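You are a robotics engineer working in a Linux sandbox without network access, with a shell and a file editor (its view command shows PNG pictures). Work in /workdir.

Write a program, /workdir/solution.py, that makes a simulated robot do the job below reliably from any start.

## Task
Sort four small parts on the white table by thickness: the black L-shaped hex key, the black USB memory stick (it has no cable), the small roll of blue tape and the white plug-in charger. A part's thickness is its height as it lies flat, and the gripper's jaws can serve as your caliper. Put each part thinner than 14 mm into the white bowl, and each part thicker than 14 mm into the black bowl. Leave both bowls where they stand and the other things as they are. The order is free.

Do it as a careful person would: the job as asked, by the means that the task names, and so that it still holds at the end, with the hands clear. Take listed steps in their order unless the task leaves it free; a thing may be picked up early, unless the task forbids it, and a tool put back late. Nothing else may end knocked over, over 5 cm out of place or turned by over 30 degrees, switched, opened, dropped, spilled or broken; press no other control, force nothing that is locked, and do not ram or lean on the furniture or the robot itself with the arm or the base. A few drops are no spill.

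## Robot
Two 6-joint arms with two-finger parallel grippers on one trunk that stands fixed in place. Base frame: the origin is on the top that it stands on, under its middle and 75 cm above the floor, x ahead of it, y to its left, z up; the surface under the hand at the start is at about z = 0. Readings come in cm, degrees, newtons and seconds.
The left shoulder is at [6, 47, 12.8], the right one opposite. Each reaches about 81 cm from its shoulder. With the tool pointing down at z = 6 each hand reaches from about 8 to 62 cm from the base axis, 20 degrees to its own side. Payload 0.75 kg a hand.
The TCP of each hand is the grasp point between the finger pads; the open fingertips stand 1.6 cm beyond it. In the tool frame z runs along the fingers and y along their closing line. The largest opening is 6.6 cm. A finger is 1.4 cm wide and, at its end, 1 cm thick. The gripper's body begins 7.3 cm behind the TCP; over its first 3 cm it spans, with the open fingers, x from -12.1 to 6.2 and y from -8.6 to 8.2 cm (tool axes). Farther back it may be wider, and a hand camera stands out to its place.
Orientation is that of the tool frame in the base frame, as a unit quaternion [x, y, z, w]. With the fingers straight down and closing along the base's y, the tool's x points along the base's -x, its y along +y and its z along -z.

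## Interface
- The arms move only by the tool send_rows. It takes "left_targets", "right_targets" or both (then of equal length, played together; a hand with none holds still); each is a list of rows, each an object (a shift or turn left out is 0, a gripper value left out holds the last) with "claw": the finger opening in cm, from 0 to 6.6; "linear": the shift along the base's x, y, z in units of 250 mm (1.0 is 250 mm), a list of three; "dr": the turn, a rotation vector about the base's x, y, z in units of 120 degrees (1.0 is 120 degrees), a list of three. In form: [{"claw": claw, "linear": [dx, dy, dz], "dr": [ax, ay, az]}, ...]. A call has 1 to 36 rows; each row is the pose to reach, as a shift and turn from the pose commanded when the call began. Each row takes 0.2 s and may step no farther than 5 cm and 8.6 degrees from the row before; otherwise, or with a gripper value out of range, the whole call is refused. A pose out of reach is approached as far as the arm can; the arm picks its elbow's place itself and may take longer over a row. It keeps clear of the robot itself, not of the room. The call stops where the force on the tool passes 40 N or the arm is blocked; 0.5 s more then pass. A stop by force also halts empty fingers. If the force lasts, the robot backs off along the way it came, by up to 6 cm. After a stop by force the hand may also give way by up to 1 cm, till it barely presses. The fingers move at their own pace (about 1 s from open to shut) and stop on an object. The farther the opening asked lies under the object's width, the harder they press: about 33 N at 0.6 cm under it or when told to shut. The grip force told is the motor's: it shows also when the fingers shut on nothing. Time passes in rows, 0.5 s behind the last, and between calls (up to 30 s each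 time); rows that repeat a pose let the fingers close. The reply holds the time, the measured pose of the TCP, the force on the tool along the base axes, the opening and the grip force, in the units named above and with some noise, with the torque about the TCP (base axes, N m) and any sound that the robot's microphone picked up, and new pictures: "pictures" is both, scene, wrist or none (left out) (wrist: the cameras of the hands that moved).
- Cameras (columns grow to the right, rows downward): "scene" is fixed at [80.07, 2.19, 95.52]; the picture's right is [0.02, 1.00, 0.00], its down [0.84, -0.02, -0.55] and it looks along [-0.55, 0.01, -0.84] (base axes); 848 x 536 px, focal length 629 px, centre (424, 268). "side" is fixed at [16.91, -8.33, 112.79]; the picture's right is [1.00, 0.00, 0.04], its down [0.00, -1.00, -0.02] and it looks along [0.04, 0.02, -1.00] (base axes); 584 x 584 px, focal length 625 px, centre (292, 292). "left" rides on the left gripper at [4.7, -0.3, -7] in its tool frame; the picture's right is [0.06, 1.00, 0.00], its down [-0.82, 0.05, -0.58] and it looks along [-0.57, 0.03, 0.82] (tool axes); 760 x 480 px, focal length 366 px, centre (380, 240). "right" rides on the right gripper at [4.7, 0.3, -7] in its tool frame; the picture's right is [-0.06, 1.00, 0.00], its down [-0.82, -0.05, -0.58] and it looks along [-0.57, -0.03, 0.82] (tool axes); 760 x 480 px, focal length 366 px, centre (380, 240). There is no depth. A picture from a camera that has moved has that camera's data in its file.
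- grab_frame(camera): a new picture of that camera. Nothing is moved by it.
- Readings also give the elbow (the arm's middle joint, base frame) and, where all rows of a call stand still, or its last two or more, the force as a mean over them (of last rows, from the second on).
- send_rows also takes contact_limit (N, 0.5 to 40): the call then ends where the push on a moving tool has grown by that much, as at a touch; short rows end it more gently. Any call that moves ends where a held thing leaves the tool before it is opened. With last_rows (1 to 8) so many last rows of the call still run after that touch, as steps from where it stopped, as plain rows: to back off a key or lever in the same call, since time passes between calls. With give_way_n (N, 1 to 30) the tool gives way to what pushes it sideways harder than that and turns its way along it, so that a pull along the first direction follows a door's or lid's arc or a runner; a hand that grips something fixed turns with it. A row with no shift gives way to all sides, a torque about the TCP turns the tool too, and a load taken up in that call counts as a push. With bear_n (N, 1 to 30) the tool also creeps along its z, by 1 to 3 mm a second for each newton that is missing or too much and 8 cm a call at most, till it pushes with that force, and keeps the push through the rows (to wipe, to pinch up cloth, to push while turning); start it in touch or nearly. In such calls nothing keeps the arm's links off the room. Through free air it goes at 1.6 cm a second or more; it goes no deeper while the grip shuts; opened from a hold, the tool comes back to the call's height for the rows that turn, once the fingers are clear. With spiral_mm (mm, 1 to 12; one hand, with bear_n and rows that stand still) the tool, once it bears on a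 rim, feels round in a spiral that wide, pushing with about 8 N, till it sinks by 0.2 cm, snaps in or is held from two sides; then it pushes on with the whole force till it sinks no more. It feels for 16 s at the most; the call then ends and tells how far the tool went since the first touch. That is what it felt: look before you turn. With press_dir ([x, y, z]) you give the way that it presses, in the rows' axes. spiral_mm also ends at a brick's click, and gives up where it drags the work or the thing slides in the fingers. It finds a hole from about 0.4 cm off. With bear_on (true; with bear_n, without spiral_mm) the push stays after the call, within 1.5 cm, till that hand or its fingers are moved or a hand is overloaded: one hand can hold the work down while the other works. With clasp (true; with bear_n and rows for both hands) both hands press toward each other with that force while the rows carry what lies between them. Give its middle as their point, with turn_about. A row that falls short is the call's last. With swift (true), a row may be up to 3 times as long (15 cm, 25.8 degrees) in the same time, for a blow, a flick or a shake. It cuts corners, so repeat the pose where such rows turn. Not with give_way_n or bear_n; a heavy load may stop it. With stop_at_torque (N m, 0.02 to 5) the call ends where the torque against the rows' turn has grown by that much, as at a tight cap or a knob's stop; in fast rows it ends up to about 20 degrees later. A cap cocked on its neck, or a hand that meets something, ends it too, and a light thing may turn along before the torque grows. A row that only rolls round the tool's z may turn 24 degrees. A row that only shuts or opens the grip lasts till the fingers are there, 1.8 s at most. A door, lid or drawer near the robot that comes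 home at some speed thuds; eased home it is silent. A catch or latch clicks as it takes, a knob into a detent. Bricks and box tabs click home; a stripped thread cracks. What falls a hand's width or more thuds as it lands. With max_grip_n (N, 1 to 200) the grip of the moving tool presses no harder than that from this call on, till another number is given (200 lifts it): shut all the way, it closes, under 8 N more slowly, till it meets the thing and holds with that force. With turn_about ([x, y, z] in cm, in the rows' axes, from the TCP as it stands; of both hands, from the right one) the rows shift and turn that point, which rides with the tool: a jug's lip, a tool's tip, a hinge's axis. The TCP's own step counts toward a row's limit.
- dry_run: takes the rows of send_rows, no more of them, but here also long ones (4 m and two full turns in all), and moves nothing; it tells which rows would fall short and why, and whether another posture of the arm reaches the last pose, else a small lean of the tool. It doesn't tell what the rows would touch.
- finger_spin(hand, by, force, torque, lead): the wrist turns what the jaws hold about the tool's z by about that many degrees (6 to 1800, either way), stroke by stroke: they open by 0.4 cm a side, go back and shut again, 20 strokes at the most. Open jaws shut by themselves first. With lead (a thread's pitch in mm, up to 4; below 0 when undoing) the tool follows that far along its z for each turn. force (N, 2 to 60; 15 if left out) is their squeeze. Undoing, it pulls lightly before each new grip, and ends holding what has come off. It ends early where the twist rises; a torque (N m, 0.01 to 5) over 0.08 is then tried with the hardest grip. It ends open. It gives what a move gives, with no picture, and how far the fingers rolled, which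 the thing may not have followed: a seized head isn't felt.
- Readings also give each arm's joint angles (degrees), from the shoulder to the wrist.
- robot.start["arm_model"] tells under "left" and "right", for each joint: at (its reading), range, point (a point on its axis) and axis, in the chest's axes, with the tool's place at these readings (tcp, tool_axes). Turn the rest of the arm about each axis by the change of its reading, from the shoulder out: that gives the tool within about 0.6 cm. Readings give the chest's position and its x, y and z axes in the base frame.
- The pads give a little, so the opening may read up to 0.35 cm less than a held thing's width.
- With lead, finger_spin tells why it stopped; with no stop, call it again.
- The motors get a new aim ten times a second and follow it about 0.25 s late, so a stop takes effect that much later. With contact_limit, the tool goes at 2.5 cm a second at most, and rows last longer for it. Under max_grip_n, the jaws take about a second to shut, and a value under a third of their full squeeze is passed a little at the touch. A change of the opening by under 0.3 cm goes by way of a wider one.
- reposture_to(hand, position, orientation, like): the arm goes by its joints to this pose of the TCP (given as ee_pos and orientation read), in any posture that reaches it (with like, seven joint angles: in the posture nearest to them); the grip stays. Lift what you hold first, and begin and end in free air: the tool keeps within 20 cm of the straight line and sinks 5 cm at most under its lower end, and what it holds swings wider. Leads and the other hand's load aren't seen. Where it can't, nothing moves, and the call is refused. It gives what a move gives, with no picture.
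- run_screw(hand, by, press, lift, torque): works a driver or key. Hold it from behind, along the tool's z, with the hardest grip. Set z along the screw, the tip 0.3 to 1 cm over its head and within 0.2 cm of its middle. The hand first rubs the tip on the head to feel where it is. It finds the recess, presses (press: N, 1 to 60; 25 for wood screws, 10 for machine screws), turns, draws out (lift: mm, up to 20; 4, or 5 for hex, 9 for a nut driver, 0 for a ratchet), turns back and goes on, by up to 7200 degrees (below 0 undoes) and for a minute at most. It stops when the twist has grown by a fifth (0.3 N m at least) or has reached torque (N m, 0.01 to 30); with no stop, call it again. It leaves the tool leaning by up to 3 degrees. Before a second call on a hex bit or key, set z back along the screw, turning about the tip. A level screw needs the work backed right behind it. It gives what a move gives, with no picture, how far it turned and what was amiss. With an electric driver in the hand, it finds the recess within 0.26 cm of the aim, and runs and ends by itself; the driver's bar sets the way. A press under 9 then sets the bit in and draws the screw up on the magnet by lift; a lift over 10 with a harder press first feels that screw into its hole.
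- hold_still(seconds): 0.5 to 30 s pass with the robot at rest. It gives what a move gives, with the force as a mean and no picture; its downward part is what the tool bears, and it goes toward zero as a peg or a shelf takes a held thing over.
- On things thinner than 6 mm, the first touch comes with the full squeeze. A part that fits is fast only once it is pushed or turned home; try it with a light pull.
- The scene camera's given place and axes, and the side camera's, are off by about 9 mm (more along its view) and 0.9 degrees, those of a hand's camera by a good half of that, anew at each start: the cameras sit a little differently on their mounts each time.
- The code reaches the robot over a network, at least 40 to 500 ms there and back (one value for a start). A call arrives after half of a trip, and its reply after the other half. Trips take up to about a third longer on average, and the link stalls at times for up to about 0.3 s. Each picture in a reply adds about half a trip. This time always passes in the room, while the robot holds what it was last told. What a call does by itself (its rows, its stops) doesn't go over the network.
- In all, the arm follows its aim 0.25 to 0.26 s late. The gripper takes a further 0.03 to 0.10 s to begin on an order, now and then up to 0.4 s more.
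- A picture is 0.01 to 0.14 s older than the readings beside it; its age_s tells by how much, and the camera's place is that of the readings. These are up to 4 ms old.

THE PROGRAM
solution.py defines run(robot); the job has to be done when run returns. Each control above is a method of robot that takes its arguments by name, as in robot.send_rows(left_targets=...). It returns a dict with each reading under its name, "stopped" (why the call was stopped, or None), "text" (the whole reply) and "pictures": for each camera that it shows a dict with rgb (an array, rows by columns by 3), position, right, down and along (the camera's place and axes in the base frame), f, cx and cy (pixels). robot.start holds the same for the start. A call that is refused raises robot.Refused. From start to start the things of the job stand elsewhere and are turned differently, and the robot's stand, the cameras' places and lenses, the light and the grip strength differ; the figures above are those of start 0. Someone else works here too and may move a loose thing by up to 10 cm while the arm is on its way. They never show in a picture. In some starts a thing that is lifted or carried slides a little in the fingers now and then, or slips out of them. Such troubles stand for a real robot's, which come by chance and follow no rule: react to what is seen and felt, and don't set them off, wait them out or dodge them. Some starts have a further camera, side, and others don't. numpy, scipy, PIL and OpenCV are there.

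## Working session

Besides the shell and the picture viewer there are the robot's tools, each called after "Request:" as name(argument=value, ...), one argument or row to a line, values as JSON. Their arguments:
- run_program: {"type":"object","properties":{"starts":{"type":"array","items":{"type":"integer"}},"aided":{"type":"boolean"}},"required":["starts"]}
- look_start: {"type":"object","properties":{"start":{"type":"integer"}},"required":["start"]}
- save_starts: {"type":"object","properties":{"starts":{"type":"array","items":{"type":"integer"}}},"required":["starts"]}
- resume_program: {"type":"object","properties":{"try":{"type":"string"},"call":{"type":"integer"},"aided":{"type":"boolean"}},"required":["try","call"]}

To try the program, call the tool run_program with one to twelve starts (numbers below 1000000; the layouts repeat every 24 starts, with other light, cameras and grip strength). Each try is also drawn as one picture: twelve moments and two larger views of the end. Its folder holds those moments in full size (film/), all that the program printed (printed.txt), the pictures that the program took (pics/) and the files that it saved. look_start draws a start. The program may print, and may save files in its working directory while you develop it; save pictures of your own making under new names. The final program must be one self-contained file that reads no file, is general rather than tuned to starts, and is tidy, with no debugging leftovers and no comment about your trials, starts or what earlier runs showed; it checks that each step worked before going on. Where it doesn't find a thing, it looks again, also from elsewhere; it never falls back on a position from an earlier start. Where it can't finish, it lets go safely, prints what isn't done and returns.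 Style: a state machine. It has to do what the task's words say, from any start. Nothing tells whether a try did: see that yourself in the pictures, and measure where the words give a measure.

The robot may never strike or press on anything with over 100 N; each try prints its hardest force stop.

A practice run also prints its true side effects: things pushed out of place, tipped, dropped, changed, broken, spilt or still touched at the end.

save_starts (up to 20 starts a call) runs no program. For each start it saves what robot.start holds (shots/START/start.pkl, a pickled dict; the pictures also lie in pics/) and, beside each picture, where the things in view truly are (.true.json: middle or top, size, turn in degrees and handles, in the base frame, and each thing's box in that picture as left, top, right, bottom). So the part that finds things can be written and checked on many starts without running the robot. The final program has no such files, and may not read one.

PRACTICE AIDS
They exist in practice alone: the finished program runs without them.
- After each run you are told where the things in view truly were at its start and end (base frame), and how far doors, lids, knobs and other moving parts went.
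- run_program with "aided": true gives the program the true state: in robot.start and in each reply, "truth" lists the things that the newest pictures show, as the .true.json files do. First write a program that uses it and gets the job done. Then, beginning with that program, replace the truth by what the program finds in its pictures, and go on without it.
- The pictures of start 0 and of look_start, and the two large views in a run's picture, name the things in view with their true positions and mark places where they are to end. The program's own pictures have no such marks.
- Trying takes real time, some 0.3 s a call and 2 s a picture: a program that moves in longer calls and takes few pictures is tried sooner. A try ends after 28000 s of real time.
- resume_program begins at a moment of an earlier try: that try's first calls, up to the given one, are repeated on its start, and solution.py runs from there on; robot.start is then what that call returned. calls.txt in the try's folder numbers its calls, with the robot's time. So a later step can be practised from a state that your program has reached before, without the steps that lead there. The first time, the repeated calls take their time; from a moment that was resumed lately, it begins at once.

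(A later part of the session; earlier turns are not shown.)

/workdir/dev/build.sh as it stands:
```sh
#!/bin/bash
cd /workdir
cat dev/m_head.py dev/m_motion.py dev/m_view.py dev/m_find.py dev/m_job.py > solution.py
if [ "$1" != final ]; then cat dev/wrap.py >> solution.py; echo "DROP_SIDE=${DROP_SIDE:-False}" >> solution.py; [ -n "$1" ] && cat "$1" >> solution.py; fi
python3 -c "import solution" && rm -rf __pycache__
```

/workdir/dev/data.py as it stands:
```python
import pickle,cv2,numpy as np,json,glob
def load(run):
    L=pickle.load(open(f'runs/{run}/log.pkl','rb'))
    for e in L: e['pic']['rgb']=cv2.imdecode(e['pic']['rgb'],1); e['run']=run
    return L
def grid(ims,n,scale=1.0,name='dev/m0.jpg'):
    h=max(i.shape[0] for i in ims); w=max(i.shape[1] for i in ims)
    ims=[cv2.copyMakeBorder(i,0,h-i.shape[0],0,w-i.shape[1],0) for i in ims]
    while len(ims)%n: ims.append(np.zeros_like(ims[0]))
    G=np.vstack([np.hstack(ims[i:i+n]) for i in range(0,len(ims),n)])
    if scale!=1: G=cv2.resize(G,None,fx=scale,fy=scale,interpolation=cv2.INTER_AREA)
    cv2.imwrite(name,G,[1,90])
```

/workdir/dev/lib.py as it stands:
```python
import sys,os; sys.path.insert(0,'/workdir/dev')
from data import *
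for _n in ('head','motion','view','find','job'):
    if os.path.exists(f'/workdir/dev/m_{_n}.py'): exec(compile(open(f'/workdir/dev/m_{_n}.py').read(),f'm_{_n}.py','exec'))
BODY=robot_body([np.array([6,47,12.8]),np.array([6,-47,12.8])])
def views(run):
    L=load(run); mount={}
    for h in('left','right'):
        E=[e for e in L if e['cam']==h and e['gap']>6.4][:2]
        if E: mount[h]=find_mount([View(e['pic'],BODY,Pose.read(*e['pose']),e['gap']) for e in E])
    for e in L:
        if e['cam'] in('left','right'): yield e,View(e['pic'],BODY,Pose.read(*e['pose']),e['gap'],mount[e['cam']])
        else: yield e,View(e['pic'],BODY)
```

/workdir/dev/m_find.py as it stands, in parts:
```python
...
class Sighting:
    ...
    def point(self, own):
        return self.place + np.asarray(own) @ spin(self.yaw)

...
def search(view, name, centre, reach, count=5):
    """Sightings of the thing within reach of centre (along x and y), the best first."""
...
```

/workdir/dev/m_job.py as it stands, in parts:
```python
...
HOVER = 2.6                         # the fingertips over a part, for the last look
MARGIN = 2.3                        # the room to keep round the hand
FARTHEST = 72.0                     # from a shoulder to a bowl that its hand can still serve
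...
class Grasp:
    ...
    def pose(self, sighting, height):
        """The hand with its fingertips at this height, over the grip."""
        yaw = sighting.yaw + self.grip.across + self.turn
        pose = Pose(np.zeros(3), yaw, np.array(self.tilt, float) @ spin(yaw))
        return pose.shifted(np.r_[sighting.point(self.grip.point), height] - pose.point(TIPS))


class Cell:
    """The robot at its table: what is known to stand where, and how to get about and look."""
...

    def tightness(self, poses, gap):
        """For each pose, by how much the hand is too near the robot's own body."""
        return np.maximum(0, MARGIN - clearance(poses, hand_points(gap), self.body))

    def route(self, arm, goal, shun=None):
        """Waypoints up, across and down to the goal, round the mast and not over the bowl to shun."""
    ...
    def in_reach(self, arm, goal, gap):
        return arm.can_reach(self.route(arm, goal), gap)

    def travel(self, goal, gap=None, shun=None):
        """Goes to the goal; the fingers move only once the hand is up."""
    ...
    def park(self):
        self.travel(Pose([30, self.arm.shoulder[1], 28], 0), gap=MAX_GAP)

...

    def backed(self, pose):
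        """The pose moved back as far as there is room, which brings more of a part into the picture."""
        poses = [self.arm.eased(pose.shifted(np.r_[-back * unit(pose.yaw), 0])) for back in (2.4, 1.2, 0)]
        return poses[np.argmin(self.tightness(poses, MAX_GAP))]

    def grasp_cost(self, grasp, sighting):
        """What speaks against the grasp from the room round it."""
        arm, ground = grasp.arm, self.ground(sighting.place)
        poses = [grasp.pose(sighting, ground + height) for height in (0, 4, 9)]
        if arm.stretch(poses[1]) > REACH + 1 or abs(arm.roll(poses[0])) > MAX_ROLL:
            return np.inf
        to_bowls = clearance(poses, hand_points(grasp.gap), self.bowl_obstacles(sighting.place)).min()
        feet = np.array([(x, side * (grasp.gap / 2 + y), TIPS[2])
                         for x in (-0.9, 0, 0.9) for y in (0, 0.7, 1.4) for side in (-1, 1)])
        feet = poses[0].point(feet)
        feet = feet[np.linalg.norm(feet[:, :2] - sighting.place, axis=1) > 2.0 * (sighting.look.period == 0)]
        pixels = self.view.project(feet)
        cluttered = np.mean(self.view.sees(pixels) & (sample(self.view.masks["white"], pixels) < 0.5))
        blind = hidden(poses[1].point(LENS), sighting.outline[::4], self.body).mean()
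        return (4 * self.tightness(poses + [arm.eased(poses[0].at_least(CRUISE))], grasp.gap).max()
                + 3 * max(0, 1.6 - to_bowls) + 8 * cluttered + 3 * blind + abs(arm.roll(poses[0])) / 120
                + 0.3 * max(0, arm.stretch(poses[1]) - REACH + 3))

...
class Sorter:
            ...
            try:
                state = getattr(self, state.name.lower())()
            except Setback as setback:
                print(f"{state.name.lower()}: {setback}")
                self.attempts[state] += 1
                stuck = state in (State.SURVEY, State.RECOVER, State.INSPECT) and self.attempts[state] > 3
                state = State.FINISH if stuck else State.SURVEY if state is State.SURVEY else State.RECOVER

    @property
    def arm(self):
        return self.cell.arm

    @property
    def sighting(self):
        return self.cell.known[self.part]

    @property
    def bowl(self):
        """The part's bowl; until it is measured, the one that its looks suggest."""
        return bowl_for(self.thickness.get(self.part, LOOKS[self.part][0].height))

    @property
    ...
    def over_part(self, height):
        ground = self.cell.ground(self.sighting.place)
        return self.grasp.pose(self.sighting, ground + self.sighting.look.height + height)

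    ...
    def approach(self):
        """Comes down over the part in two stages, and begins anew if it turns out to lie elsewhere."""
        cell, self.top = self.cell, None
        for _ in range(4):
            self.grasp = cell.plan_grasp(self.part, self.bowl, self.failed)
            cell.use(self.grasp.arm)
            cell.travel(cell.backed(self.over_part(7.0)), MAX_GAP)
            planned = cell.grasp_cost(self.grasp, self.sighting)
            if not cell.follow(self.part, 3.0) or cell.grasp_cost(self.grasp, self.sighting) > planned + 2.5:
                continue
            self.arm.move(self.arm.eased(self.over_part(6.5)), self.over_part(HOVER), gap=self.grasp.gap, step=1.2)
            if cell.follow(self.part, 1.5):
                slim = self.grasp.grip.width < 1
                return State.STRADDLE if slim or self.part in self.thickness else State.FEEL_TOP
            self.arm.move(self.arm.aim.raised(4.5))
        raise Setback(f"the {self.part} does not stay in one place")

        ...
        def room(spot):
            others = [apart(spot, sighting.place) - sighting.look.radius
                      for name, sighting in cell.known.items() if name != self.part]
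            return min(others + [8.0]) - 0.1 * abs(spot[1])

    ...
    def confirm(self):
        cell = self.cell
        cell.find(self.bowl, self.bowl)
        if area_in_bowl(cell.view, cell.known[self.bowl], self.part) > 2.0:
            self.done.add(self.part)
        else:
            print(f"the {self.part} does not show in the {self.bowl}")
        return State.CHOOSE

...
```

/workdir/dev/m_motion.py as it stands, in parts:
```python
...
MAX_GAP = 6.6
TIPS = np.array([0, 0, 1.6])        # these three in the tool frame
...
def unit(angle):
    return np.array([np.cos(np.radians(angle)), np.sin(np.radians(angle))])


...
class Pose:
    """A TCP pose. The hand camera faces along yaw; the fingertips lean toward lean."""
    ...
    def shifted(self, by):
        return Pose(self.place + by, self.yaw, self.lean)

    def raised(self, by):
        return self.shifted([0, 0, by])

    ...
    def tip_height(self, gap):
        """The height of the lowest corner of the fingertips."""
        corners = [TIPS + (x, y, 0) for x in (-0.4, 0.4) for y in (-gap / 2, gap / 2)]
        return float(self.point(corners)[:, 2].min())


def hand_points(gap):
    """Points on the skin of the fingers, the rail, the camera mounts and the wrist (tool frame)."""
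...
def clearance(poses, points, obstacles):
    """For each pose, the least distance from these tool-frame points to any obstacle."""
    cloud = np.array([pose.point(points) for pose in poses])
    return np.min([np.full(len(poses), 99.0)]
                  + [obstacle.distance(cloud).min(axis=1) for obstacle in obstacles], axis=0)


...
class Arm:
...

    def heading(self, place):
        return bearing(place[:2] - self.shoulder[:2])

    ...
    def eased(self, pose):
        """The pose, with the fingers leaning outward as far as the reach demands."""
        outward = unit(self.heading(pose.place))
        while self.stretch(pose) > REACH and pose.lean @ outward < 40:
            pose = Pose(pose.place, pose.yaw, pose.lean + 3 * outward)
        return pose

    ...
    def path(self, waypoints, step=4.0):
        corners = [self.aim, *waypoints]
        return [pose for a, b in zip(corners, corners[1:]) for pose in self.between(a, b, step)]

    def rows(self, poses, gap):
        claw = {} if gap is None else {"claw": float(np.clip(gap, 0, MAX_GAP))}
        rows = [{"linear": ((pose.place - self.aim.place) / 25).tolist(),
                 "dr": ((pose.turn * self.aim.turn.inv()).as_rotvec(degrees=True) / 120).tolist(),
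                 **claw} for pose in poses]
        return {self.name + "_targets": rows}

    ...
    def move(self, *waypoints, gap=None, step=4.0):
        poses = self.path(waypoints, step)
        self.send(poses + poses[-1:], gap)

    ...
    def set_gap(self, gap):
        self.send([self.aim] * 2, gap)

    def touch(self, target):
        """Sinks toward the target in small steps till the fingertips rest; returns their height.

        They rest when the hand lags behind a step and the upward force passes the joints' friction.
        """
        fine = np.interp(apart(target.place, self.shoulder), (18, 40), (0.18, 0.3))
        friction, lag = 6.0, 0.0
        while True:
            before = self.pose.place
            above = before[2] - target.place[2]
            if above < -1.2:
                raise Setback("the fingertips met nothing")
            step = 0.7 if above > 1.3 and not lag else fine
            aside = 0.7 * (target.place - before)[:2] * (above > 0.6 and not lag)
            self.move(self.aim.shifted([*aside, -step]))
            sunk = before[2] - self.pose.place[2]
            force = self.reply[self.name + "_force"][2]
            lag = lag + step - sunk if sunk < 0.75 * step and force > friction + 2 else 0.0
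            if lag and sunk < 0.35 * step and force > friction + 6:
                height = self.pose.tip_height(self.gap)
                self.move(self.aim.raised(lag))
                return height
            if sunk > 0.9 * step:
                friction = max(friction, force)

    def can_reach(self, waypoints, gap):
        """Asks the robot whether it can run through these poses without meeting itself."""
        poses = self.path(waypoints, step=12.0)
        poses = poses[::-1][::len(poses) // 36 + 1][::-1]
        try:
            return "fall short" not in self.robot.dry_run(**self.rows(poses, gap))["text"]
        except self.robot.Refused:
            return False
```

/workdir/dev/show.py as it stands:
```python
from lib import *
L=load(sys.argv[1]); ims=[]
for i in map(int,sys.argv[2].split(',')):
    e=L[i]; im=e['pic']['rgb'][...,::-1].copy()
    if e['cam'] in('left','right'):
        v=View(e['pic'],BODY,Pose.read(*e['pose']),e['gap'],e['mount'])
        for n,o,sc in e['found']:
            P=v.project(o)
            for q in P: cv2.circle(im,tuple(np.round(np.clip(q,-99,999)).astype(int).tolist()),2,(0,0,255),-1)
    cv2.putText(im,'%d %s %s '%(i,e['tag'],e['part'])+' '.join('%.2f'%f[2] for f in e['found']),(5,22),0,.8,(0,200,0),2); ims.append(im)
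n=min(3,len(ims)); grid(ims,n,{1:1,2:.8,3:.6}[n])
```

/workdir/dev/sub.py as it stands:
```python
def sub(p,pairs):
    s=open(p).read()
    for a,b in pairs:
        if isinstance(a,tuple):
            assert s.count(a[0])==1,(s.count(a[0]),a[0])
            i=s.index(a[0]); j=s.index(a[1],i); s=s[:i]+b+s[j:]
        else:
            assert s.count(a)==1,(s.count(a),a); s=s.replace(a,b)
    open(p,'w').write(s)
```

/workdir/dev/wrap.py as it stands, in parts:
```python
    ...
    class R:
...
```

```bash
cd /workdir; cat > /tmp/e.py <<'E'
import sys; sys.path.insert(0,'dev')
from sub import sub
sub('dev/m_motion.py',[('''                height = self.pose.tip_height(self.gap)
                self.move(self.aim.raised(lag))
                return height
''','''                height = self.pose.tip_height(self.gap)
                self.ease_off(0.6 * fine)
                return height
'''),
('''    def can_reach(''','''    def ease_off(self, step):
        """Takes the push off the fingertips without lifting them."""
        rest = self.pose.place[2]
        for _ in range(5):
            self.move(self.aim.raised(step))
            if self.force < 1.5 or self.pose.place[2] > rest + 0.05:
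                break

    def can_reach('''),
('''            force = self.reply[self.name + "_force"][2]
            lag = lag + step - sunk if sunk < 0.75 * step and force > friction + 2 else 0.0
            if lag and sunk < 0.35 * step and force > friction + 6:''','''            slowed = sunk < 0.75 * step and self.force > friction + 2
            if sunk < 0.35 * step and self.force > friction + 6:'''),
('friction, lag = 6.0, 0.0','friction, slowed = 6.0, False'),
('above > 1.3 and not lag','above > 1.3 and not slowed'),
('(above > 0.6 and not lag)','(above > 0.6 and not slowed)'),
('friction = max(friction, force)','friction = max(friction, self.force)'),
('''    def heading(self, place):''','''    @property
    def force(self):
        """The upward force on the tool, the joints' friction included."""
        return self.reply[self.name + "_force"][2]

    def heading(self, place):'''),
])
sub('dev/m_job.py',[('''        return arm.can_reach(self.route(arm, goal), gap)
''','''        """The robot judges by the present opening, so where the room is tight that is set first."""
        if self.load is None and self.room([goal], MAX_GAP)[0] < AMPLE and abs(arm.gap - gap) > 0.3:
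            arm.set_gap(gap)
        return arm.can_reach(self.route(arm, goal), gap)
'''),
('''    def tightness(self, poses, gap):
        """For each pose, by how much the hand is too near the robot's own body."""
        return np.maximum(0, MARGIN - clearance(poses, hand_points(gap), self.body))
''','''    def room(self, poses, gap):
        """For each pose, the room between the hand and the robot's own body."""
        return clearance(poses, hand_points(gap), self.body)

    def tightness(self, poses, gap):
        return np.maximum(0, MARGIN - self.room(poses, gap))
'''),
('MARGIN = 2.3                        # the room to keep round the hand','MARGIN, AMPLE = 2.3, 3.8            # the room round the hand that will just do, and that surely does'),
(('    def backed(self, pose):','    def grasp_cost'),'''    def vantage(self, pose, gap):
        """A pose and opening that show more of a part: farther back and wide open, if there is room."""
        for back in (2.4, 1.2, 0):
            backed = self.arm.eased(pose.shifted(np.r_[-back * unit(pose.yaw), 0]))
            if self.room([backed], MAX_GAP)[0] > AMPLE:
                return backed, MAX_GAP
        return self.arm.eased(pose), gap

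'''),
('cell.travel(cell.backed(self.over_part(7.0)), MAX_GAP)','cell.travel(*cell.vantage(self.over_part(7.0), self.grasp.gap))'),
('self.part) > 2.0','self.part) > 1.5'),
])
E
python3 /tmp/e.py; dev/build.sh; cat > dev/res.py <<'E'
import sys,glob,re,pickle,numpy as np
for d in sorted(glob.glob('runs/%s_start*'%sys.argv[1]),key=lambda s:int(s.split('start')[1])):
    L=[l.strip() for l in open(d+'/printed.txt')]
    th=[re.search(r'(\d+) mm thick',l).group(1) for l in L if 'mm thick' in l]
    rest=[l.replace('; the commanded pose is now the measured one','').replace('a move ended early: ','').replace('(the readings are from after the stop)','')[:110] for l in L if 'mm thick' not in l and l!='all four parts are sorted']
    print(d[5:],'/'.join(th),'OK' if 'all four parts are sorted' in L else 'FAIL',' | '.join(rest))
E
```

```text
(no output)
```

Request:
run_program(
  starts=[4,14,18,22,10,13],
  aided=true,
)

```text
start 4: the program ran to its end; ended at 285 s after 251 calls; force stops 0; side effects: none; picture: runs/013_start4/film.png
truly, at the start (base frame, cm): usb stick middle [13.3, -18.6, 0.5], turned 100.0 degrees; cereal bowl middle [31.2, -25.8, 3.4], turned 87.0 degrees; usb charger middle [14.0, 0.4, 1.2], turned 137.0 degrees; takeout bowl middle [43.6, -2.1, 3.5], turned 99.0 degrees; insulating tape middle [18.6, -8.9, 1.0], turned 69.0 degrees; hex key middle [11.8, -35.1, 0.3], turned 14.0 degrees; potato middle [29.9, 50.9, 2.6], turned 70.0 degrees; marker pen middle [27.2, -43.0, 0.9], turned 0.0 degrees; raisin bagel middle [41.0, 39.3, 1.9]; onion middle [48.2, -25.0, 3.9], turned 10.0 degrees; wide usb plug middle [24.6, 63.8, 0.3], turned -140.0 degrees; chilli middle [40.9, 27.8, 0.9], turned 0.0 degrees; dinner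 plate middle [55.2, -45.0, 1.3], turned 0.0 degrees; banana middle [44.5, 19.2, 1.6]; paper cup middle [62.2, -23.0, 5.6], turned 0.0 degrees
truly, at the end (base frame, cm): usb stick middle [31.3, -25.2, 1.3], turned 39.0 degrees; cereal bowl middle [31.0, -25.5, 3.4], turned 88.0 degrees; usb charger middle [46.0, -1.9, 1.6], turned 50.0 degrees; takeout bowl middle [43.6, -2.1, 3.5], turned 99.0 degrees; insulating tape middle [41.8, -0.1, 2.6], turned 50.0 degrees; hex key middle [31.1, -26.5, 2.9], turned -36.0 degrees; potato middle [29.9, 50.9, 2.6], turned 70.0 degrees; marker pen middle [27.2, -43.0, 0.9], turned 0.0 degrees; raisin bagel middle [41.0, 39.3, 1.9]; wide usb plug middle [24.6, 63.8, 0.3], turned -140.0 degrees; chilli middle [40.9, 27.8, 0.9], turned 0.0 degrees; dinner plate middle [55.2, -45.0, 1.3], turned 0.0 degrees; onion middle [48.2, -25.0, 3.9], turned 10.0 degrees; banana middle [44.5, 19.2, 1.6]; cross screwdriver middle [31.0, 81.0, 1.5], turned 8.0 degrees; long usb cable middle [53.8, 72.0, 0.2]
charger: 24 mm thick, for the black bowl
tape: 19 mm thick, for the black bowl
approach: the USB stick is no longer in sight
USB stick: 9 mm thick, for the white bowl
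hex key: 4 mm thick, for the white bowl
all four parts are sorted
cpu 34 pics 41

start 14: the program ran to its end; ended at 416 s after 317 calls; force stops 0; side effects: none; picture: runs/013_start14/film.png
truly, at the start (base frame, cm): usb stick middle [20.6, -22.1, 0.5], turned 57.0 degrees; cereal bowl middle [33.2, -24.0, 3.4], turned 0.0 degrees; usb charger middle [11.9, 5.5, 1.2], turned -138.0 degrees; takeout bowl middle [40.9, -2.1, 3.5], turned -29.0 degrees; insulating tape middle [9.1, -7.5, 1.0], turned 11.0 degrees; hex key middle [13.6, -35.7, 0.3], turned 11.0 degrees; potato middle [29.9, 45.9, 2.6], turned 70.0 degrees; marker pen middle [27.2, -48.0, 0.9], turned 0.0 degrees; raisin bagel middle [41.0, 34.3, 1.9]; onion middle [48.2, -30.0, 3.9], turned 10.0 degrees; wide usb plug middle [24.6, 58.8, 0.3], turned -140.0 degrees; dinner plate middle [55.2, -50.0, 1.3], turned 0.0 degrees; chilli middle [40.9, 22.8, 0.9], turned 0.0 degrees; long usb cable middle [53.8, 67.0, 0.2]; paper cup middle [62.2, -28.0, 5.6], turned 0.0 degrees; cross screwdriver middle [31.0, 76.0, 1.5], turned 8.0 degrees
truly, at the end (base frame, cm): usb stick middle [33.6, -23.7, 1.3], turned 38.0 degrees; cereal bowl middle [33.3, -23.9, 3.4], turned -1.0 degrees; usb charger middle [44.2, -3.2, 1.6], turned 50.0 degrees; takeout bowl middle [41.7, -2.7, 3.5], turned -29.0 degrees; insulating tape middle [40.7, -1.7, 2.8], turned -35.0 degrees; hex key middle [32.7, -22.9, 2.7], turned -150.0 degrees; potato middle [29.9, 45.9, 2.6], turned 70.0 degrees; marker pen middle [27.2, -48.0, 0.9], turned 0.0 degrees; wide usb plug middle [24.6, 58.8, 0.3], turned -140.0 degrees; raisin bagel middle [41.0, 34.3, 1.9]; onion middle [48.2, -30.0, 3.9],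 turned 10.0 degrees; dinner plate middle [55.2, -50.0, 1.3], turned 0.0 degrees; chilli middle [40.9, 22.8, 0.9], turned 0.0 degrees; cross screwdriver middle [31.0, 76.0, 1.5], turned 8.0 degrees; long usb cable middle [53.8, 67.0, 0.2]; paper cup middle [62.2, -28.0, 5.6], turned 0.0 degrees
feel_top: the charger is no longer in sight
feel_top: the charger is no longer in sight
charger: 24 mm thick, for the black bowl
tape: 18 mm thick, for the black bowl
approach: the USB stick is no longer in sight
USB stick: 9 mm thick, for the white bowl
hex key: 4 mm thick, for the white bowl
carry: a move ended early: stopped in row 5 (right hand): the held thing left the tool; the commanded pose is now the measured one
all four parts are sorted
cpu 41 pics 46

start 18: the program ran to its end; ended at 310 s after 251 calls; force stops 0; side effects: none; picture: runs/013_start18/film.png
truly, at the start (base frame, cm): usb stick middle [15.7, -13.4, 0.5], turned -168.0 degrees; cereal bowl middle [28.7, -19.0, 3.4], turned 0.0 degrees; usb charger middle [9.6, 6.4, 1.2], turned -76.0 degrees; takeout bowl middle [42.1, 4.0, 3.5], turned -173.0 degrees; insulating tape middle [20.9, -4.2, 1.0], turned -162.0 degrees; hex key middle [15.4, -35.6, 0.3], turned 58.0 degrees; raisin bagel middle [36.0, 39.3, 1.9]; onion middle [43.7, -25.0, 3.9], turned 10.0 degrees; potato middle [24.9, 50.9, 2.6], turned 70.0 degrees; marker pen middle [22.7, -43.0, 0.9], turned 0.0 degrees; chilli middle [35.9, 27.8, 0.9], turned 0.0 degrees; dinner plate middle [50.7, -45.0, 1.3], turned 0.0 degrees; paper cup middle [57.7, -23.0, 5.6], turned 0.0 degrees; wide usb plug middle [19.6, 63.8, 0.3], turned -140.0 degrees; banana middle [39.5, 19.2, 1.6]; long usb cable middle [48.8,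 72.0, 0.2]
truly, at the end (base frame, cm): usb stick middle [27.7, -19.7, 1.5], turned -126.0 degrees; cereal bowl middle [28.7, -19.0, 3.4], turned 0.0 degrees; usb charger middle [41.4, 2.7, 1.6], turned -61.0 degrees; takeout bowl middle [42.4, 4.4, 3.5], turned -174.0 degrees; insulating tape middle [43.1, 6.3, 2.8], turned -152.0 degrees; hex key middle [27.9, -18.9, 2.8], turned 49.0 degrees; potato middle [24.9, 50.9, 2.6], turned 70.0 degrees; marker pen middle [22.7, -43.0, 0.9], turned 0.0 degrees; raisin bagel middle [36.0, 39.3, 1.9]; dinner plate middle [50.7, -45.0, 1.3], turned 0.0 degrees; chilli middle [35.9, 27.8, 0.9], turned 0.0 degrees; wide usb plug middle [19.6, 63.8, 0.3], turned -140.0 degrees; onion middle [43.7, -25.0, 3.9], turned 10.0 degrees; banana middle [39.5, 19.2, 1.6]; long usb cable middle [48.8, 72.0, 0.2]; paper cup middle [57.7, -23.0, 5.6], turned 0.0 degrees
truly, parts that move: clamp release lever turns from 0 (shut) to 20 (open) degrees: -0 at the start, -0 to -0 on the way, -0 at the end
charger: 23 mm thick, for the black bowl
tape: 18 mm thick, for the black bowl
USB stick: 8 mm thick, for the white bowl
hex key: 5 mm thick, for the white bowl
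carry: a move ended early: stopped in row 3 (right hand): the held thing left the tool; the commanded pose is now the measured one
the hex key does not show in the white bowl
all four parts are sorted
cpu 37 pics 36

start 22: the program ran to its end; ended at 276 s after 216 calls; force stops 0; side effects: none; picture: runs/013_start22/film.png
truly, at the start (base frame, cm): usb stick middle [8.8, -20.9, 0.5], turned 41.0 degrees; cereal bowl middle [35.0, -20.1, 3.4], turned 178.0 degrees; usb charger middle [19.5, 3.8, 1.2], turned -90.0 degrees; takeout bowl middle [42.5, 1.0, 3.5], turned 17.0 degrees; insulating tape middle [12.4, -4.9, 1.0], turned -134.0 degrees; hex key middle [15.9, -36.1, 0.3], turned 86.0 degrees; raisin bagel middle [41.0, 39.3, 1.9]; potato middle [29.9, 50.9, 2.6], turned 70.0 degrees; marker pen middle [28.0, -43.0, 0.9], turned 0.0 degrees; chilli middle [40.9, 27.8, 0.9], turned 0.0 degrees; dinner plate middle [56.0, -45.0, 1.3], turned 0.0 degrees; onion middle [49.0, -25.0, 3.9], turned 10.0 degrees; wide usb plug middle [24.6, 63.8, 0.3], turned -140.0 degrees; banana middle [44.5, 19.2, 1.6]; long usb cable middle [53.8, 72.0, 0.2]; paper cup middle [63.0, -23.0, 5.6], turned 0.0 degrees
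truly, at the end (base frame, cm): usb stick middle [34.7, -20.4, 1.3], turned 41.0 degrees; cereal bowl middle [35.0, -20.1, 3.4], turned 178.0 degrees; usb charger middle [44.1, 0.0, 1.6], turned -120.0 degrees; takeout bowl middle [42.8, 0.8, 3.5], turned 17.0 degrees; insulating tape middle [43.5, 3.4, 2.9], turned -150.0 degrees; hex key middle [34.1, -19.9, 2.6], turned 46.0 degrees; potato middle [29.9, 50.9, 2.6], turned 70.0 degrees; marker pen middle [28.0, -43.0, 0.9], turned 0.0 degrees; raisin bagel middle [41.0, 39.3, 1.9]; wide usb plug middle [24.6, 63.8, 0.3], turned -140.0 degrees; chilli middle [40.9, 27.8, 0.9], turned 0.0 degrees; dinner plate middle [56.0, -45.0, 1.3], turned 0.0 degrees; onion middle [49.0, -25.0, 3.9], turned 10.0 degrees; banana middle [44.5, 19.2, 1.6]; cross screwdriver middle [31.0, 81.0, 1.5], turned 8.0 degrees; long usb cable middle [53.8, 72.0, 0.2]
charger: 23 mm thick, for the black bowl
tape: 18 mm thick, for the black bowl
USB stick: 8 mm thick, for the white bowl
hex key: 5 mm thick, for the white bowl
all four parts are sorted
cpu 31 pics 31

start 10: the program ran to its end; ended at 453 s after 444 calls; force stops 0; side effects: none; picture: runs/013_start10/film.png
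truly, at the start (base frame, cm): usb stick middle [6.5, -17.2, 0.5], turned 46.0 degrees; cereal bowl middle [26.3, -28.5, 3.4], turned 87.0 degrees; usb charger middle [8.4, 6.7, 1.2], turned 103.0 degrees; takeout bowl middle [44.6, 2.4, 3.5], turned 22.0 degrees; insulating tape middle [14.1, -5.8, 1.0], turned -98.0 degrees; hex key middle [6.0, -29.2, 0.3], turned 141.0 degrees; potato middle [29.9, 50.9, 2.6], turned 70.0 degrees; raisin bagel middle [41.0, 39.3, 1.9]; marker pen middle [28.6, -43.0, 0.9], turned 0.0 degrees; wide usb plug middle [24.6, 63.8, 0.3], turned -140.0 degrees; chilli middle [40.9, 27.8, 0.9], turned 0.0 degrees; onion middle [49.6, -25.0, 3.9], turned 10.0 degrees; banana middle [44.5, 19.2, 1.6]; dinner plate middle [56.6, -45.0, 1.3], turned 0.0 degrees
truly, at the end (base frame, cm): usb stick middle [26.6, -29.2, 1.3], turned 39.0 degrees; cereal bowl middle [26.3, -28.5, 3.4], turned 87.0 degrees; usb charger middle [8.4, 6.7, 1.2], turned 103.0 degrees; takeout bowl middle [43.6, 1.4, 3.5], turned 23.0 degrees; insulating tape middle [42.3, 0.1, 1.4], turned -76.0 degrees; hex key middle [25.0, -27.4, 3.0], turned 57.0 degrees; potato middle [29.9, 50.9, 2.6], turned 70.0 degrees; marker pen middle [28.6, -43.0, 0.9], turned 0.0 degrees; raisin bagel middle [41.0, 39.3, 1.9]; wide usb plug middle [24.6, 63.8, 0.3], turned -140.0 degrees; chilli middle [40.9, 27.8, 0.9], turned 0.0 degrees; dinner plate middle [56.6, -45.0, 1.3], turned 0.0 degrees; onion middle [49.6, -25.0, 3.9], turned 10.0 degrees; banana middle [44.5, 19.2, 1.6]; long usb cable middle [53.8, 72.0, 0.2]
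approach: no grasp of the charger is in reach
approach: no grasp of the charger is in reach
approach: no grasp of the charger is in reach
tape: 18 mm thick, for the black bowl
USB stick: 9 mm thick, for the white bowl
hex key: 4 mm thick, for the white bowl
approach: no grasp of the charger is in reach
approach: no grasp of the charger is in reach
approach: no grasp of the charger is in reach
approach: no grasp of the charger is in reach
not done: charger
cpu 36 pics 32

start 13: the program ran to its end; ended at 304 s after 217 calls; force stops 0; side effects: none; picture: runs/013_start13/film.png
truly, at the start (base frame, cm): usb stick middle [18.4, -19.4, 0.5], turned -44.0 degrees; cereal bowl middle [35.5, -19.9, 3.4], turned 108.0 degrees; usb charger middle [23.1, 4.2, 1.2], turned 113.0 degrees; takeout bowl middle [40.0, 9.5, 3.5], turned 14.0 degrees; insulating tape middle [15.7, -5.4, 1.0], turned 84.0 degrees; hex key middle [12.9, -30.2, 0.3], turned 72.0 degrees; marker pen middle [32.0, -41.8, 0.9], turned 0.0 degrees; dinner plate middle [60.0, -43.8, 1.3], turned 0.0 degrees; onion middle [53.0, -23.8, 3.9], turned 10.0 degrees; banana middle [44.5, 24.2, 1.6]; paper cup middle [67.0, -21.8, 5.6], turned 0.0 degrees; chilli middle [40.9, 32.8, 0.9], turned 0.0 degrees
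truly, at the end (base frame, cm): usb stick middle [35.4, -20.1, 1.3], turned -138.0 degrees; cereal bowl middle [35.5, -19.9, 3.4], turned 108.0 degrees; usb charger middle [40.0, 9.7, 1.6], turned 134.0 degrees; takeout bowl middle [40.4, 9.8, 3.5], turned 14.0 degrees; insulating tape middle [43.3, 10.3, 3.0], turned 109.0 degrees; hex key middle [34.7, -19.4, 2.7], turned 46.0 degrees; marker pen middle [32.0, -41.8, 0.9], turned 0.0 degrees; potato middle [29.9, 55.9, 2.6], turned 70.0 degrees; raisin bagel middle [41.0, 44.3, 1.9]; chilli middle [40.9, 32.8, 0.9], turned 0.0 degrees; banana middle [44.5, 24.2, 1.6]; dinner plate middle [60.0, -43.8, 1.3], turned 0.0 degrees; onion middle [53.0, -23.8, 3.9], turned 10.0 degrees
charger: 24 mm thick, for the black bowl
tape: 19 mm thick, for the black bowl
USB stick: 8 mm thick, for the white bowl
hex key: 5 mm thick, for the white bowl
all four parts are sorted
cpu 27 pics 31
```

```bash
cd /workdir; sed -n '1,400p' runs/013_start10/trace.txt | grep -n -m1 -A40 "APPROACH charger" | cut -c1-190 | awk 'NR<30'; echo ....; grep -A22 "^CARRY tape" runs/013_start10/trace.txt | cut -c1-150; echo; grep -B12 -A4 "no longer" runs/013_start14/trace.txt | cut -c1-150
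```

```text
26:APPROACH charger #17 t33
27-      #18 t35 l [8.2, 7.8, 15.99] g5.81 F[0.0, 11.0, -2.0] 
28-    dry: left hand would fall short: row 7 (row 7: the arm would meet the robot's body; short by 0.6 cm and 0.0 degrees; no clear posture reaches the last pose from here
29-    dry: left hand would fall short: row 8 (row 8: the arm would meet the robot's body; short by 1.4 cm and 0.0 degrees; no clear posture reaches the last pose from here
30-      #21 t37 l [8.18, 7.77, 16.01] g4.99 F[1.0, 11.0, -3.0] 
31-    dry: left hand would fall short: row 7 (row 7: the arm would meet the robot's body; short by 0.5 cm and 0.0 degrees; no clear posture reaches the last pose from here
32-    dry: left hand would fall short: row 8 (row 8: the arm would meet the robot's body; short by 1.3 cm and 0.0 degrees; no clear posture reaches the last pose from here
33-      #24 t39 l [8.18, 7.74, 16.02] g5.81 F[0.0, 7.0, -1.0] 
34-    dry: left hand would fall short: row 6 (row 6: the arm would meet the robot's body; short by 2.1 cm and 0.0 degrees; no clear posture reaches the last pose from here
35-    dry: left hand would fall short: row 6 (row 6: the arm would meet the robot's body; short by 1.4 cm and 0.0 degrees; no clear posture reaches the last pose from here
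36-      #27 t41 l [8.17, 7.72, 16.01] g5.81 F[0.0, 6.0, -0.0] 
37-    dry: right hand would fall short: row 21, 22, 23, 24, 25 (row 21: the arm would meet the other arm; short by 3.4 cm and 4.0 degrees; no clear posture reaches the las
38-      #29 t43 l [8.14, 7.71, 16.01] g5.02 F[2.0, 3.0, 2.0] 
39-    dry: left hand would fall short: row 6 (row 6: the arm would meet the robot's body; short by 1.5 cm and 0.0 degrees; no clear posture reaches the last pose from here
40-    dry: right hand would fall short: row 21, 22, 23, 24, 25 (row 21: the arm would meet the other arm; short by 1.8 cm and 2.0 degrees; no clear posture reaches the las
41-      #32 t45 l [8.13, 7.7, 16.0] g5.83 F[0.0, 7.0, -0.0] 
42-    dry: left hand would fall short: row 7 (row 7: the arm would meet the robot's body; short by 3.9 cm and 0.0 degrees; no clear posture reaches the last pose from here
43-      #34 t47 l [8.13, 7.69, 16.0] g4.98 F[0.0, 7.0, -1.0] 
44-    dry: left hand would fall short: row 6 (row 6: the arm would meet the robot's body; short by 0.9 cm and 0.0 degrees; no clear posture reaches the last pose from here
45-      #36 t48 l [8.11, 7.7, 15.98] g5.79 F[0.0, 2.0, 1.0] 
46-    dry: left hand would fall short: row 7 (row 7: the arm would meet the robot's body; short by 2.0 cm and 0.0 degrees; no clear posture reaches the last pose from here
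47-      #38 t50 l [8.11, 7.7, 15.96] g5.79 F[-1.0, 4.0, 1.0] 
48-    dry: right hand would fall short: row 21, 22, 23, 24, 25 (row 21: the arm would meet the other arm; short by 3.4 cm and 4.0 degrees; no clear posture reaches the las
49-      #40 t52 l [8.11, 7.7, 15.95] g4.99 F[1.0, 3.0, 2.0] 
50-    dry: left hand would fall short: row 7 (row 7: the arm would meet the robot's body; short by 2.7 cm and 0.0 degrees; no clear posture reaches the last pose from here
51-      #42 t54 l [8.11, 7.7, 15.93] g5.83 F[0.0, 3.0, 1.0] 
52-    dry: left hand would fall short: row 5 (row 5: the arm would meet the robot's body; short by 3.7 cm and 0.0 degrees; no clear posture reaches the last pose from here
53-    dry: right hand would fall short: row 21, 22, 23, 24, 25 (row 21: the arm would meet the other arm; short by 1.8 cm and 2.0 degrees; no clear posture reaches the las
54-    dry: left hand would fall short: row 6 (row 6: the arm would meet the robot's body; short by 5.6 cm and 0.0 degrees; no clear posture reaches the last pose from here
....
CARRY tape #175 t170
      #177 t173 l [16.05, -5.39, 13.83] g1.38 F[-2.0, 6.0, -7.0] 
      #178 t176 l [42.18, 5.26, 13.4] g1.37 F[19.0, -24.0, 4.0] 
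    p13 wrist black bowl: [1.00 s0.38 e[-0.7, -1.5]] [1.00 s0.40 e[0.5, -0.7]]
RELEASE tape #179 t176
      #181 t178 l [43.8, 1.77, 13.85] g1.37 F[-15.0, 19.0, -5.0] 
      #182 t181 l [43.81, 1.61, 5.04] g1.37 F[-2.0, 2.0, 4.0] 
      #183 t182 l [43.92, 1.43, 3.63] g1.37 F[-6.0, 6.0, 3.0] 
      #184 t184 l [43.91, 1.37, 3.61] g3.24 F[2.0, -2.0, 5.0] 
      #185 t186 l [44.12, 1.45, 12.88] g3.24 F[1.0, -3.0, -7.0] 
CONFIRM tape #185 t186
      #187 t188 l [41.33, 4.15, 13.86] g6.57 F[-4.0, 5.0, -7.0] 
    p14 wrist black bowl: [1.00 s0.58 e[-0.4, -0.4]] [0.89 s0.56 e[-1.7, 0.6]]
    p14 inbowl tape 33.1
CHOOSE tape #188 t188
FIND USB stick #188 t188
      #190 t193 l [30.35, 46.93, 27.77] g6.57 F[12.0, -2.0, 6.0] 
      #191 t198 r [5.7, -24.12, 16.15] g6.60 F[1.0, 9.0, 5.0] 
      #192 t200 r [5.69, -24.14, 16.12] g6.60 F[1.0, 8.0, 5.0] 
    p15 wrist USB stick: [1.00 s1.00 e[1.0, 0.6]] [0.67 s1.00 e[1.7, 1.3]]
APPROACH USB stick #193 t200
      #195 t204 r [5.31, -18.89, 9.75] g6.60 F[0.0, 2.0, 9.0] 
    p16 track dark: [1.00 s1.00 d[-0.5, 0.1]]

      #28 t41 r [11.94, 7.01, 3.95] g0.00 F[0.0, 3.0, 7.0] 
      #29 t42 r [11.94, 7.14, 3.93] g0.00 F[1.0, 9.0, 13.0] 
      #30 t44 r [11.94, 7.18, 3.93] g0.00 F[1.0, 6.0, 14.0] 
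      #31 t45 r [11.94, 7.18, 3.93] g0.00 F[0.0, 6.0, 13.0] 
      #32 t46 r [11.94, 7.18, 3.93] g0.00 F[0.0, 13.0, 13.0] 
      #33 t47 r [11.94, 7.18, 3.93] g0.00 F[2.0, 6.0, 8.0] 
      #34 t48 r [11.94, 7.18, 3.93] g0.00 F[1.0, 0.0, 5.0] 
      #35 t50 r [11.94, 7.17, 3.93] g0.00 F[0.0, 12.0, 7.0] 
      #36 t51 r [11.91, 6.67, 7.87] g0.00 F[-0.0, -3.0, -7.0] 
      #37 t53 r [11.92, 6.85, 5.51] g5.80 F[1.0, 14.0, 3.0] 
    p9 track white: [0.74 s1.00 d[0.0, -0.2]]
    p9 wrist charger: [0.74 s1.00 e[-0.8, 0.9]] [0.46 s0.50 e[-5.4, 0.0]]
  SETBACK the charger is no longer in sight
RECOVER charger #38 t53
      #39 t56 r [11.89, 6.74, 5.12] g5.80 F[2.0, 14.0, 1.0] 
      #40 t58 r [11.8, 6.94, 13.42] g5.80 F[1.0, -1.0, -8.0] 
CHOOSE charger #40 t58
--
      #54 t76 r [11.94, 6.72, 4.14] g0.00 F[0.0, 4.0, 5.0] 
      #55 t77 r [11.94, 6.76, 3.93] g0.00 F[1.0, 7.0, 11.0] 
      #56 t79 r [11.95, 6.78, 3.93] g0.00 F[-1.0, -3.0, 10.0] 
      #57 t80 r [11.95, 6.9, 3.94] g0.00 F[1.0, 10.0, 16.0] 
      #58 t81 r [11.95, 6.9, 3.94] g0.00 F[1.0, 14.0, 14.0] 
      #59 t82 r [11.95, 6.9, 3.94] g0.00 F[-1.0, -0.0, 8.0] 
      #60 t83 r [11.96, 6.86, 3.94] g0.00 F[-4.0, -13.0, 2.0] 
      #61 t84 r [11.95, 6.79, 3.95] g0.00 F[-2.0, -15.0, 0.0] 
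      #62 t86 r [11.83, 6.34, 7.72] g0.00 F[0.0, -3.0, -8.0] 
      #63 t88 r [11.87, 6.61, 5.46] g5.81 F[2.0, 14.0, 2.0] 
    p13 track white: [0.74 s1.00 d[-0.3, -0.5]]
    p13 wrist charger: [0.74 s1.00 e[-0.8, 0.8]] [0.70 s1.00 e[-0.5, 1.1]]
  SETBACK the charger is no longer in sight
RECOVER charger #64 t88
      #65 t90 r [11.87, 6.58, 5.43] g5.81 F[1.0, 10.0, 3.0] 
      #66 t92 r [11.89, 6.53, 13.34] g5.81 F[1.0, 8.0, -4.0] 
CHOOSE charger #66 t92
--
CHOOSE tape #180 t244
FIND USB stick #180 t244
      #182 t248 r [17.8, -25.81, 15.93] g6.56 F[7.0, 11.0, 0.0] 
    p26 wrist USB stick: [1.00 s1.00 e[0.5, 0.9]] [0.64 s1.00 e[1.2, 2.1]]
APPROACH USB stick #183 t248
      #185 t250 r [19.03, -23.5, 9.92] g6.56 F[1.0, 1.0, 6.0] 
    p27 track creamB: [0.95 s0.48 d[-0.1, 1.2]]
    p27 track dark: [1.00 s1.00 d[-0.4, 0.1]]
      #187 t253 r [19.89, -21.54, 5.28] g4.06 F[0.0, 2.0, 7.0] 
    p28 track creamB: [0.00 s0.06 d[-0.5, 0.0]]
    p28 track dark: [0.00 s1.00 d[-0.8, -0.4]]
    p28 wrist USB stick: [0.59 s1.00 e[-0.3, 1.8]] [0.35 s0.75 e[1.2, 3.8]]
  SETBACK the USB stick is no longer in sight
RECOVER USB stick #188 t253
      #189 t255 r [19.88, -21.58, 5.23] g4.06 F[0.0, 0.0, 5.0] 
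      #190 t258 r [19.89, -21.71, 15.41] g4.06 F[-0.0, 0.0, -9.0] 
CHOOSE USB stick #190 t258
```

```bash
cd /workdir; OMP_NUM_THREADS=1 python3 dev/show.py 013_start14 8,9,13,27,28,29; cp dev/m0.jpg dev/m1.jpg; OMP_NUM_THREADS=1 python3 dev/show.py 013_start10 6,12,13,14
```

```text
(no output)
```

View /workdir/dev/m1.jpg

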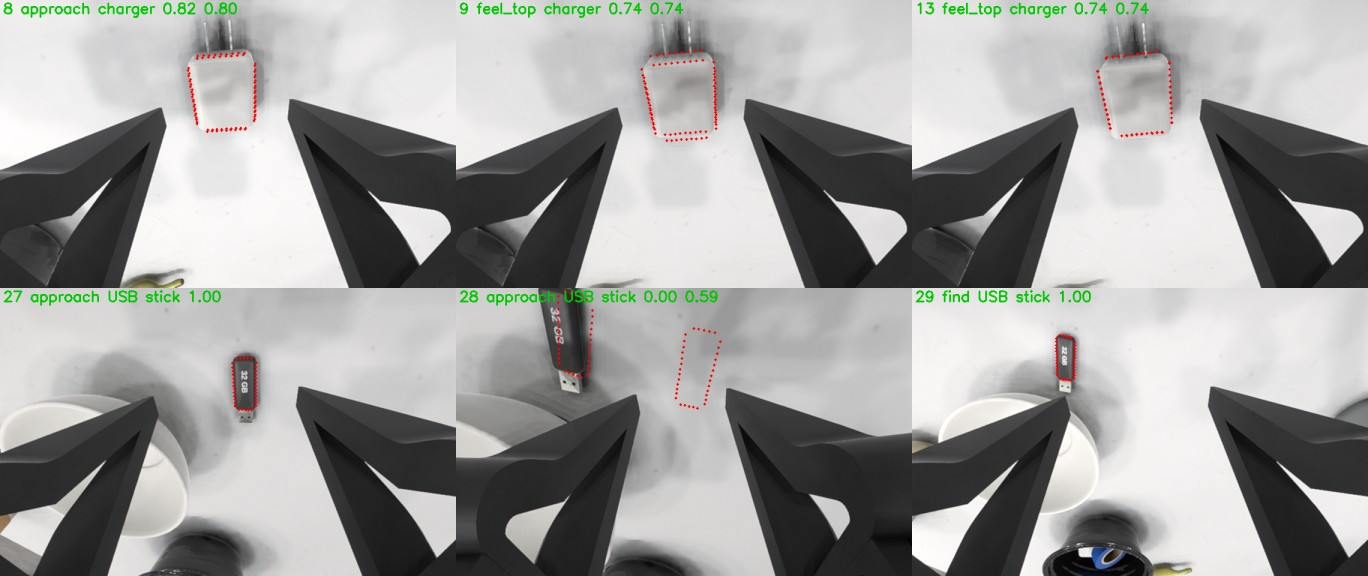

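View /workdir/dev/m0.jpg

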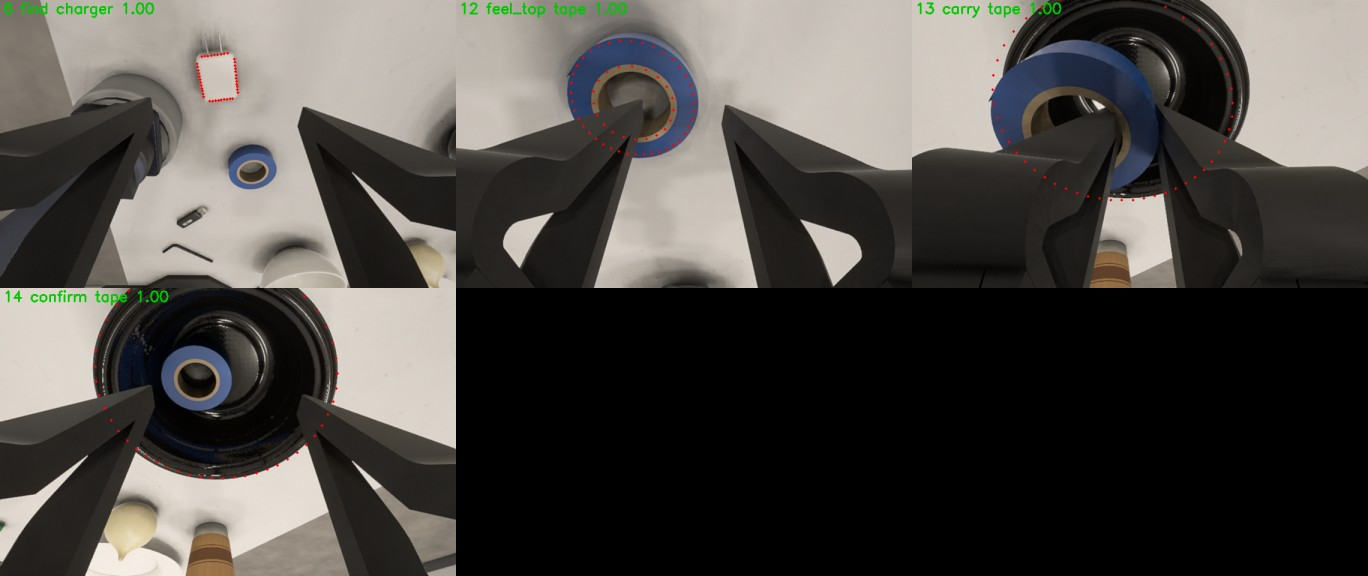

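```bash
cd /workdir; cat > dev/x_dry.py <<'E'

def run(robot):
    c=Cell(robot); c.arm=a=c.arms[0]; c.park()
    out=[]
    for gap in (5.0,0.0):
      a.set_gap(gap)
      for b in (-30,0,40,80):
        for rel in (0,45,90,135,180,-135,-90,-45):
            for lean in (0,15,30):
                def P(r,z=-0.3):
                    p=Pose(np.zeros(3),b+rel,-lean*unit(b))
                    return p.shifted(np.r_[r*unit(b),z]-p.point(TIPS))
                if abs(a.roll(P(12)))>150: continue
                rs=np.arange(19,6.9,-0.5)
                pre=a.path([P(20,12),P(20)],step=12.0)
                pre=pre[::-1][::len(pre)//10+1][::-1]
                poses=pre+[P(r) for r in rs]
                try: t=robot.dry_run(**a.rows(poses,gap))['text']
                except robot.Refused as e: t='REF '+str(e)
                out.append((b,rel,lean,gap,len(pre),t))
    _pk.dump(out,open('dry.pkl','wb'))
E
dev/build.sh dev/x_dry.py; cat > dev/an_dry2.py <<'E'
from lib import *
import re,pickle
D=pickle.load(open(sys.argv[1],'rb'))
rs=np.arange(19,6.9,-0.5)
last=None; R=[]
for h,roll,lean,gap,n,t in D:
    m=re.search(r'row (\d+): ([^;]*)',t)
    if m:
        k=int(m.group(1))-1-n; r=rs[k]+.5 if k>=0 else 99; why=m.group(2)[-8:]
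    else: r=7; why='free'
    p=Pose(np.zeros(3),h+roll,-lean*unit(h)); p=p.shifted(np.r_[r*unit(h),-.3]-p.point(TIPS))
    cl=clearance([p],hand_points(gap),BODY)[0]
    if why=="t's body" and r<99: R.append((p,gap))
    if len(sys.argv)>2: continue
    if last!=(h,roll): print(); print('g%.0f'%gap,h,roll,end=': ')
    last=(h,roll); print('r%.1f cl%.1f%s'%(r,cl,'' if why=="t's body" else ' '+why[:4]) if r<99 else '-',end=' | ')
E
```

```text
(no output)
```

Request:
run_program(
  starts=[10],
  aided=true,
)

```text
start 10: the program ran to its end; ended at 60 s after 171 calls; force stops 0; side effects: none; picture: runs/014_start10/film.png
truly, at the start (base frame, cm): usb stick middle [6.5, -17.2, 0.5], turned 46.0 degrees; cereal bowl middle [26.3, -28.5, 3.4], turned 87.0 degrees; usb charger middle [8.4, 6.7, 1.2], turned 103.0 degrees; takeout bowl middle [44.6, 2.4, 3.5], turned 22.0 degrees; insulating tape middle [14.1, -5.8, 1.0], turned -98.0 degrees; hex key middle [6.0, -29.2, 0.3], turned 141.0 degrees; potato middle [29.9, 50.9, 2.6], turned 70.0 degrees; raisin bagel middle [41.0, 39.3, 1.9]; marker pen middle [28.6, -43.0, 0.9], turned 0.0 degrees; wide usb plug middle [24.6, 63.8, 0.3], turned -140.0 degrees; chilli middle [40.9, 27.8, 0.9], turned 0.0 degrees; onion middle [49.6, -25.0, 3.9], turned 10.0 degrees; banana middle [44.5, 19.2, 1.6]; dinner plate middle [56.6, -45.0, 1.3], turned 0.0 degrees
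truly, at the end (base frame, cm): usb stick middle [6.5, -17.2, 0.5], turned 46.0 degrees; cereal bowl middle [26.3, -28.5, 3.4], turned 87.0 degrees; usb charger middle [8.4, 6.7, 1.2], turned 103.0 degrees; takeout bowl middle [44.6, 2.4, 3.5], turned 22.0 degrees; insulating tape middle [14.1, -5.8, 1.0], turned -98.0 degrees; hex key middle [6.0, -29.2, 0.3], turned 141.0 degrees; potato middle [29.9, 50.9, 2.6], turned 70.0 degrees; raisin bagel middle [41.0, 39.3, 1.9]; wide usb plug middle [24.6, 63.8, 0.3], turned -140.0 degrees; marker pen middle [28.6, -43.0, 0.9], turned 0.0 degrees; chilli middle [40.9, 27.8, 0.9], turned 0.0 degrees; onion middle [49.6, -25.0, 3.9], turned 10.0 degrees; banana middle [44.5, 19.2, 1.6]; cross screwdriver middle [31.0, 81.0, 1.5], turned 8.0 degrees; long usb cable middle [53.8, 72.0, 0.2]; dinner plate middle [56.6, -45.0, 1.3], turned 0.0 degrees
```

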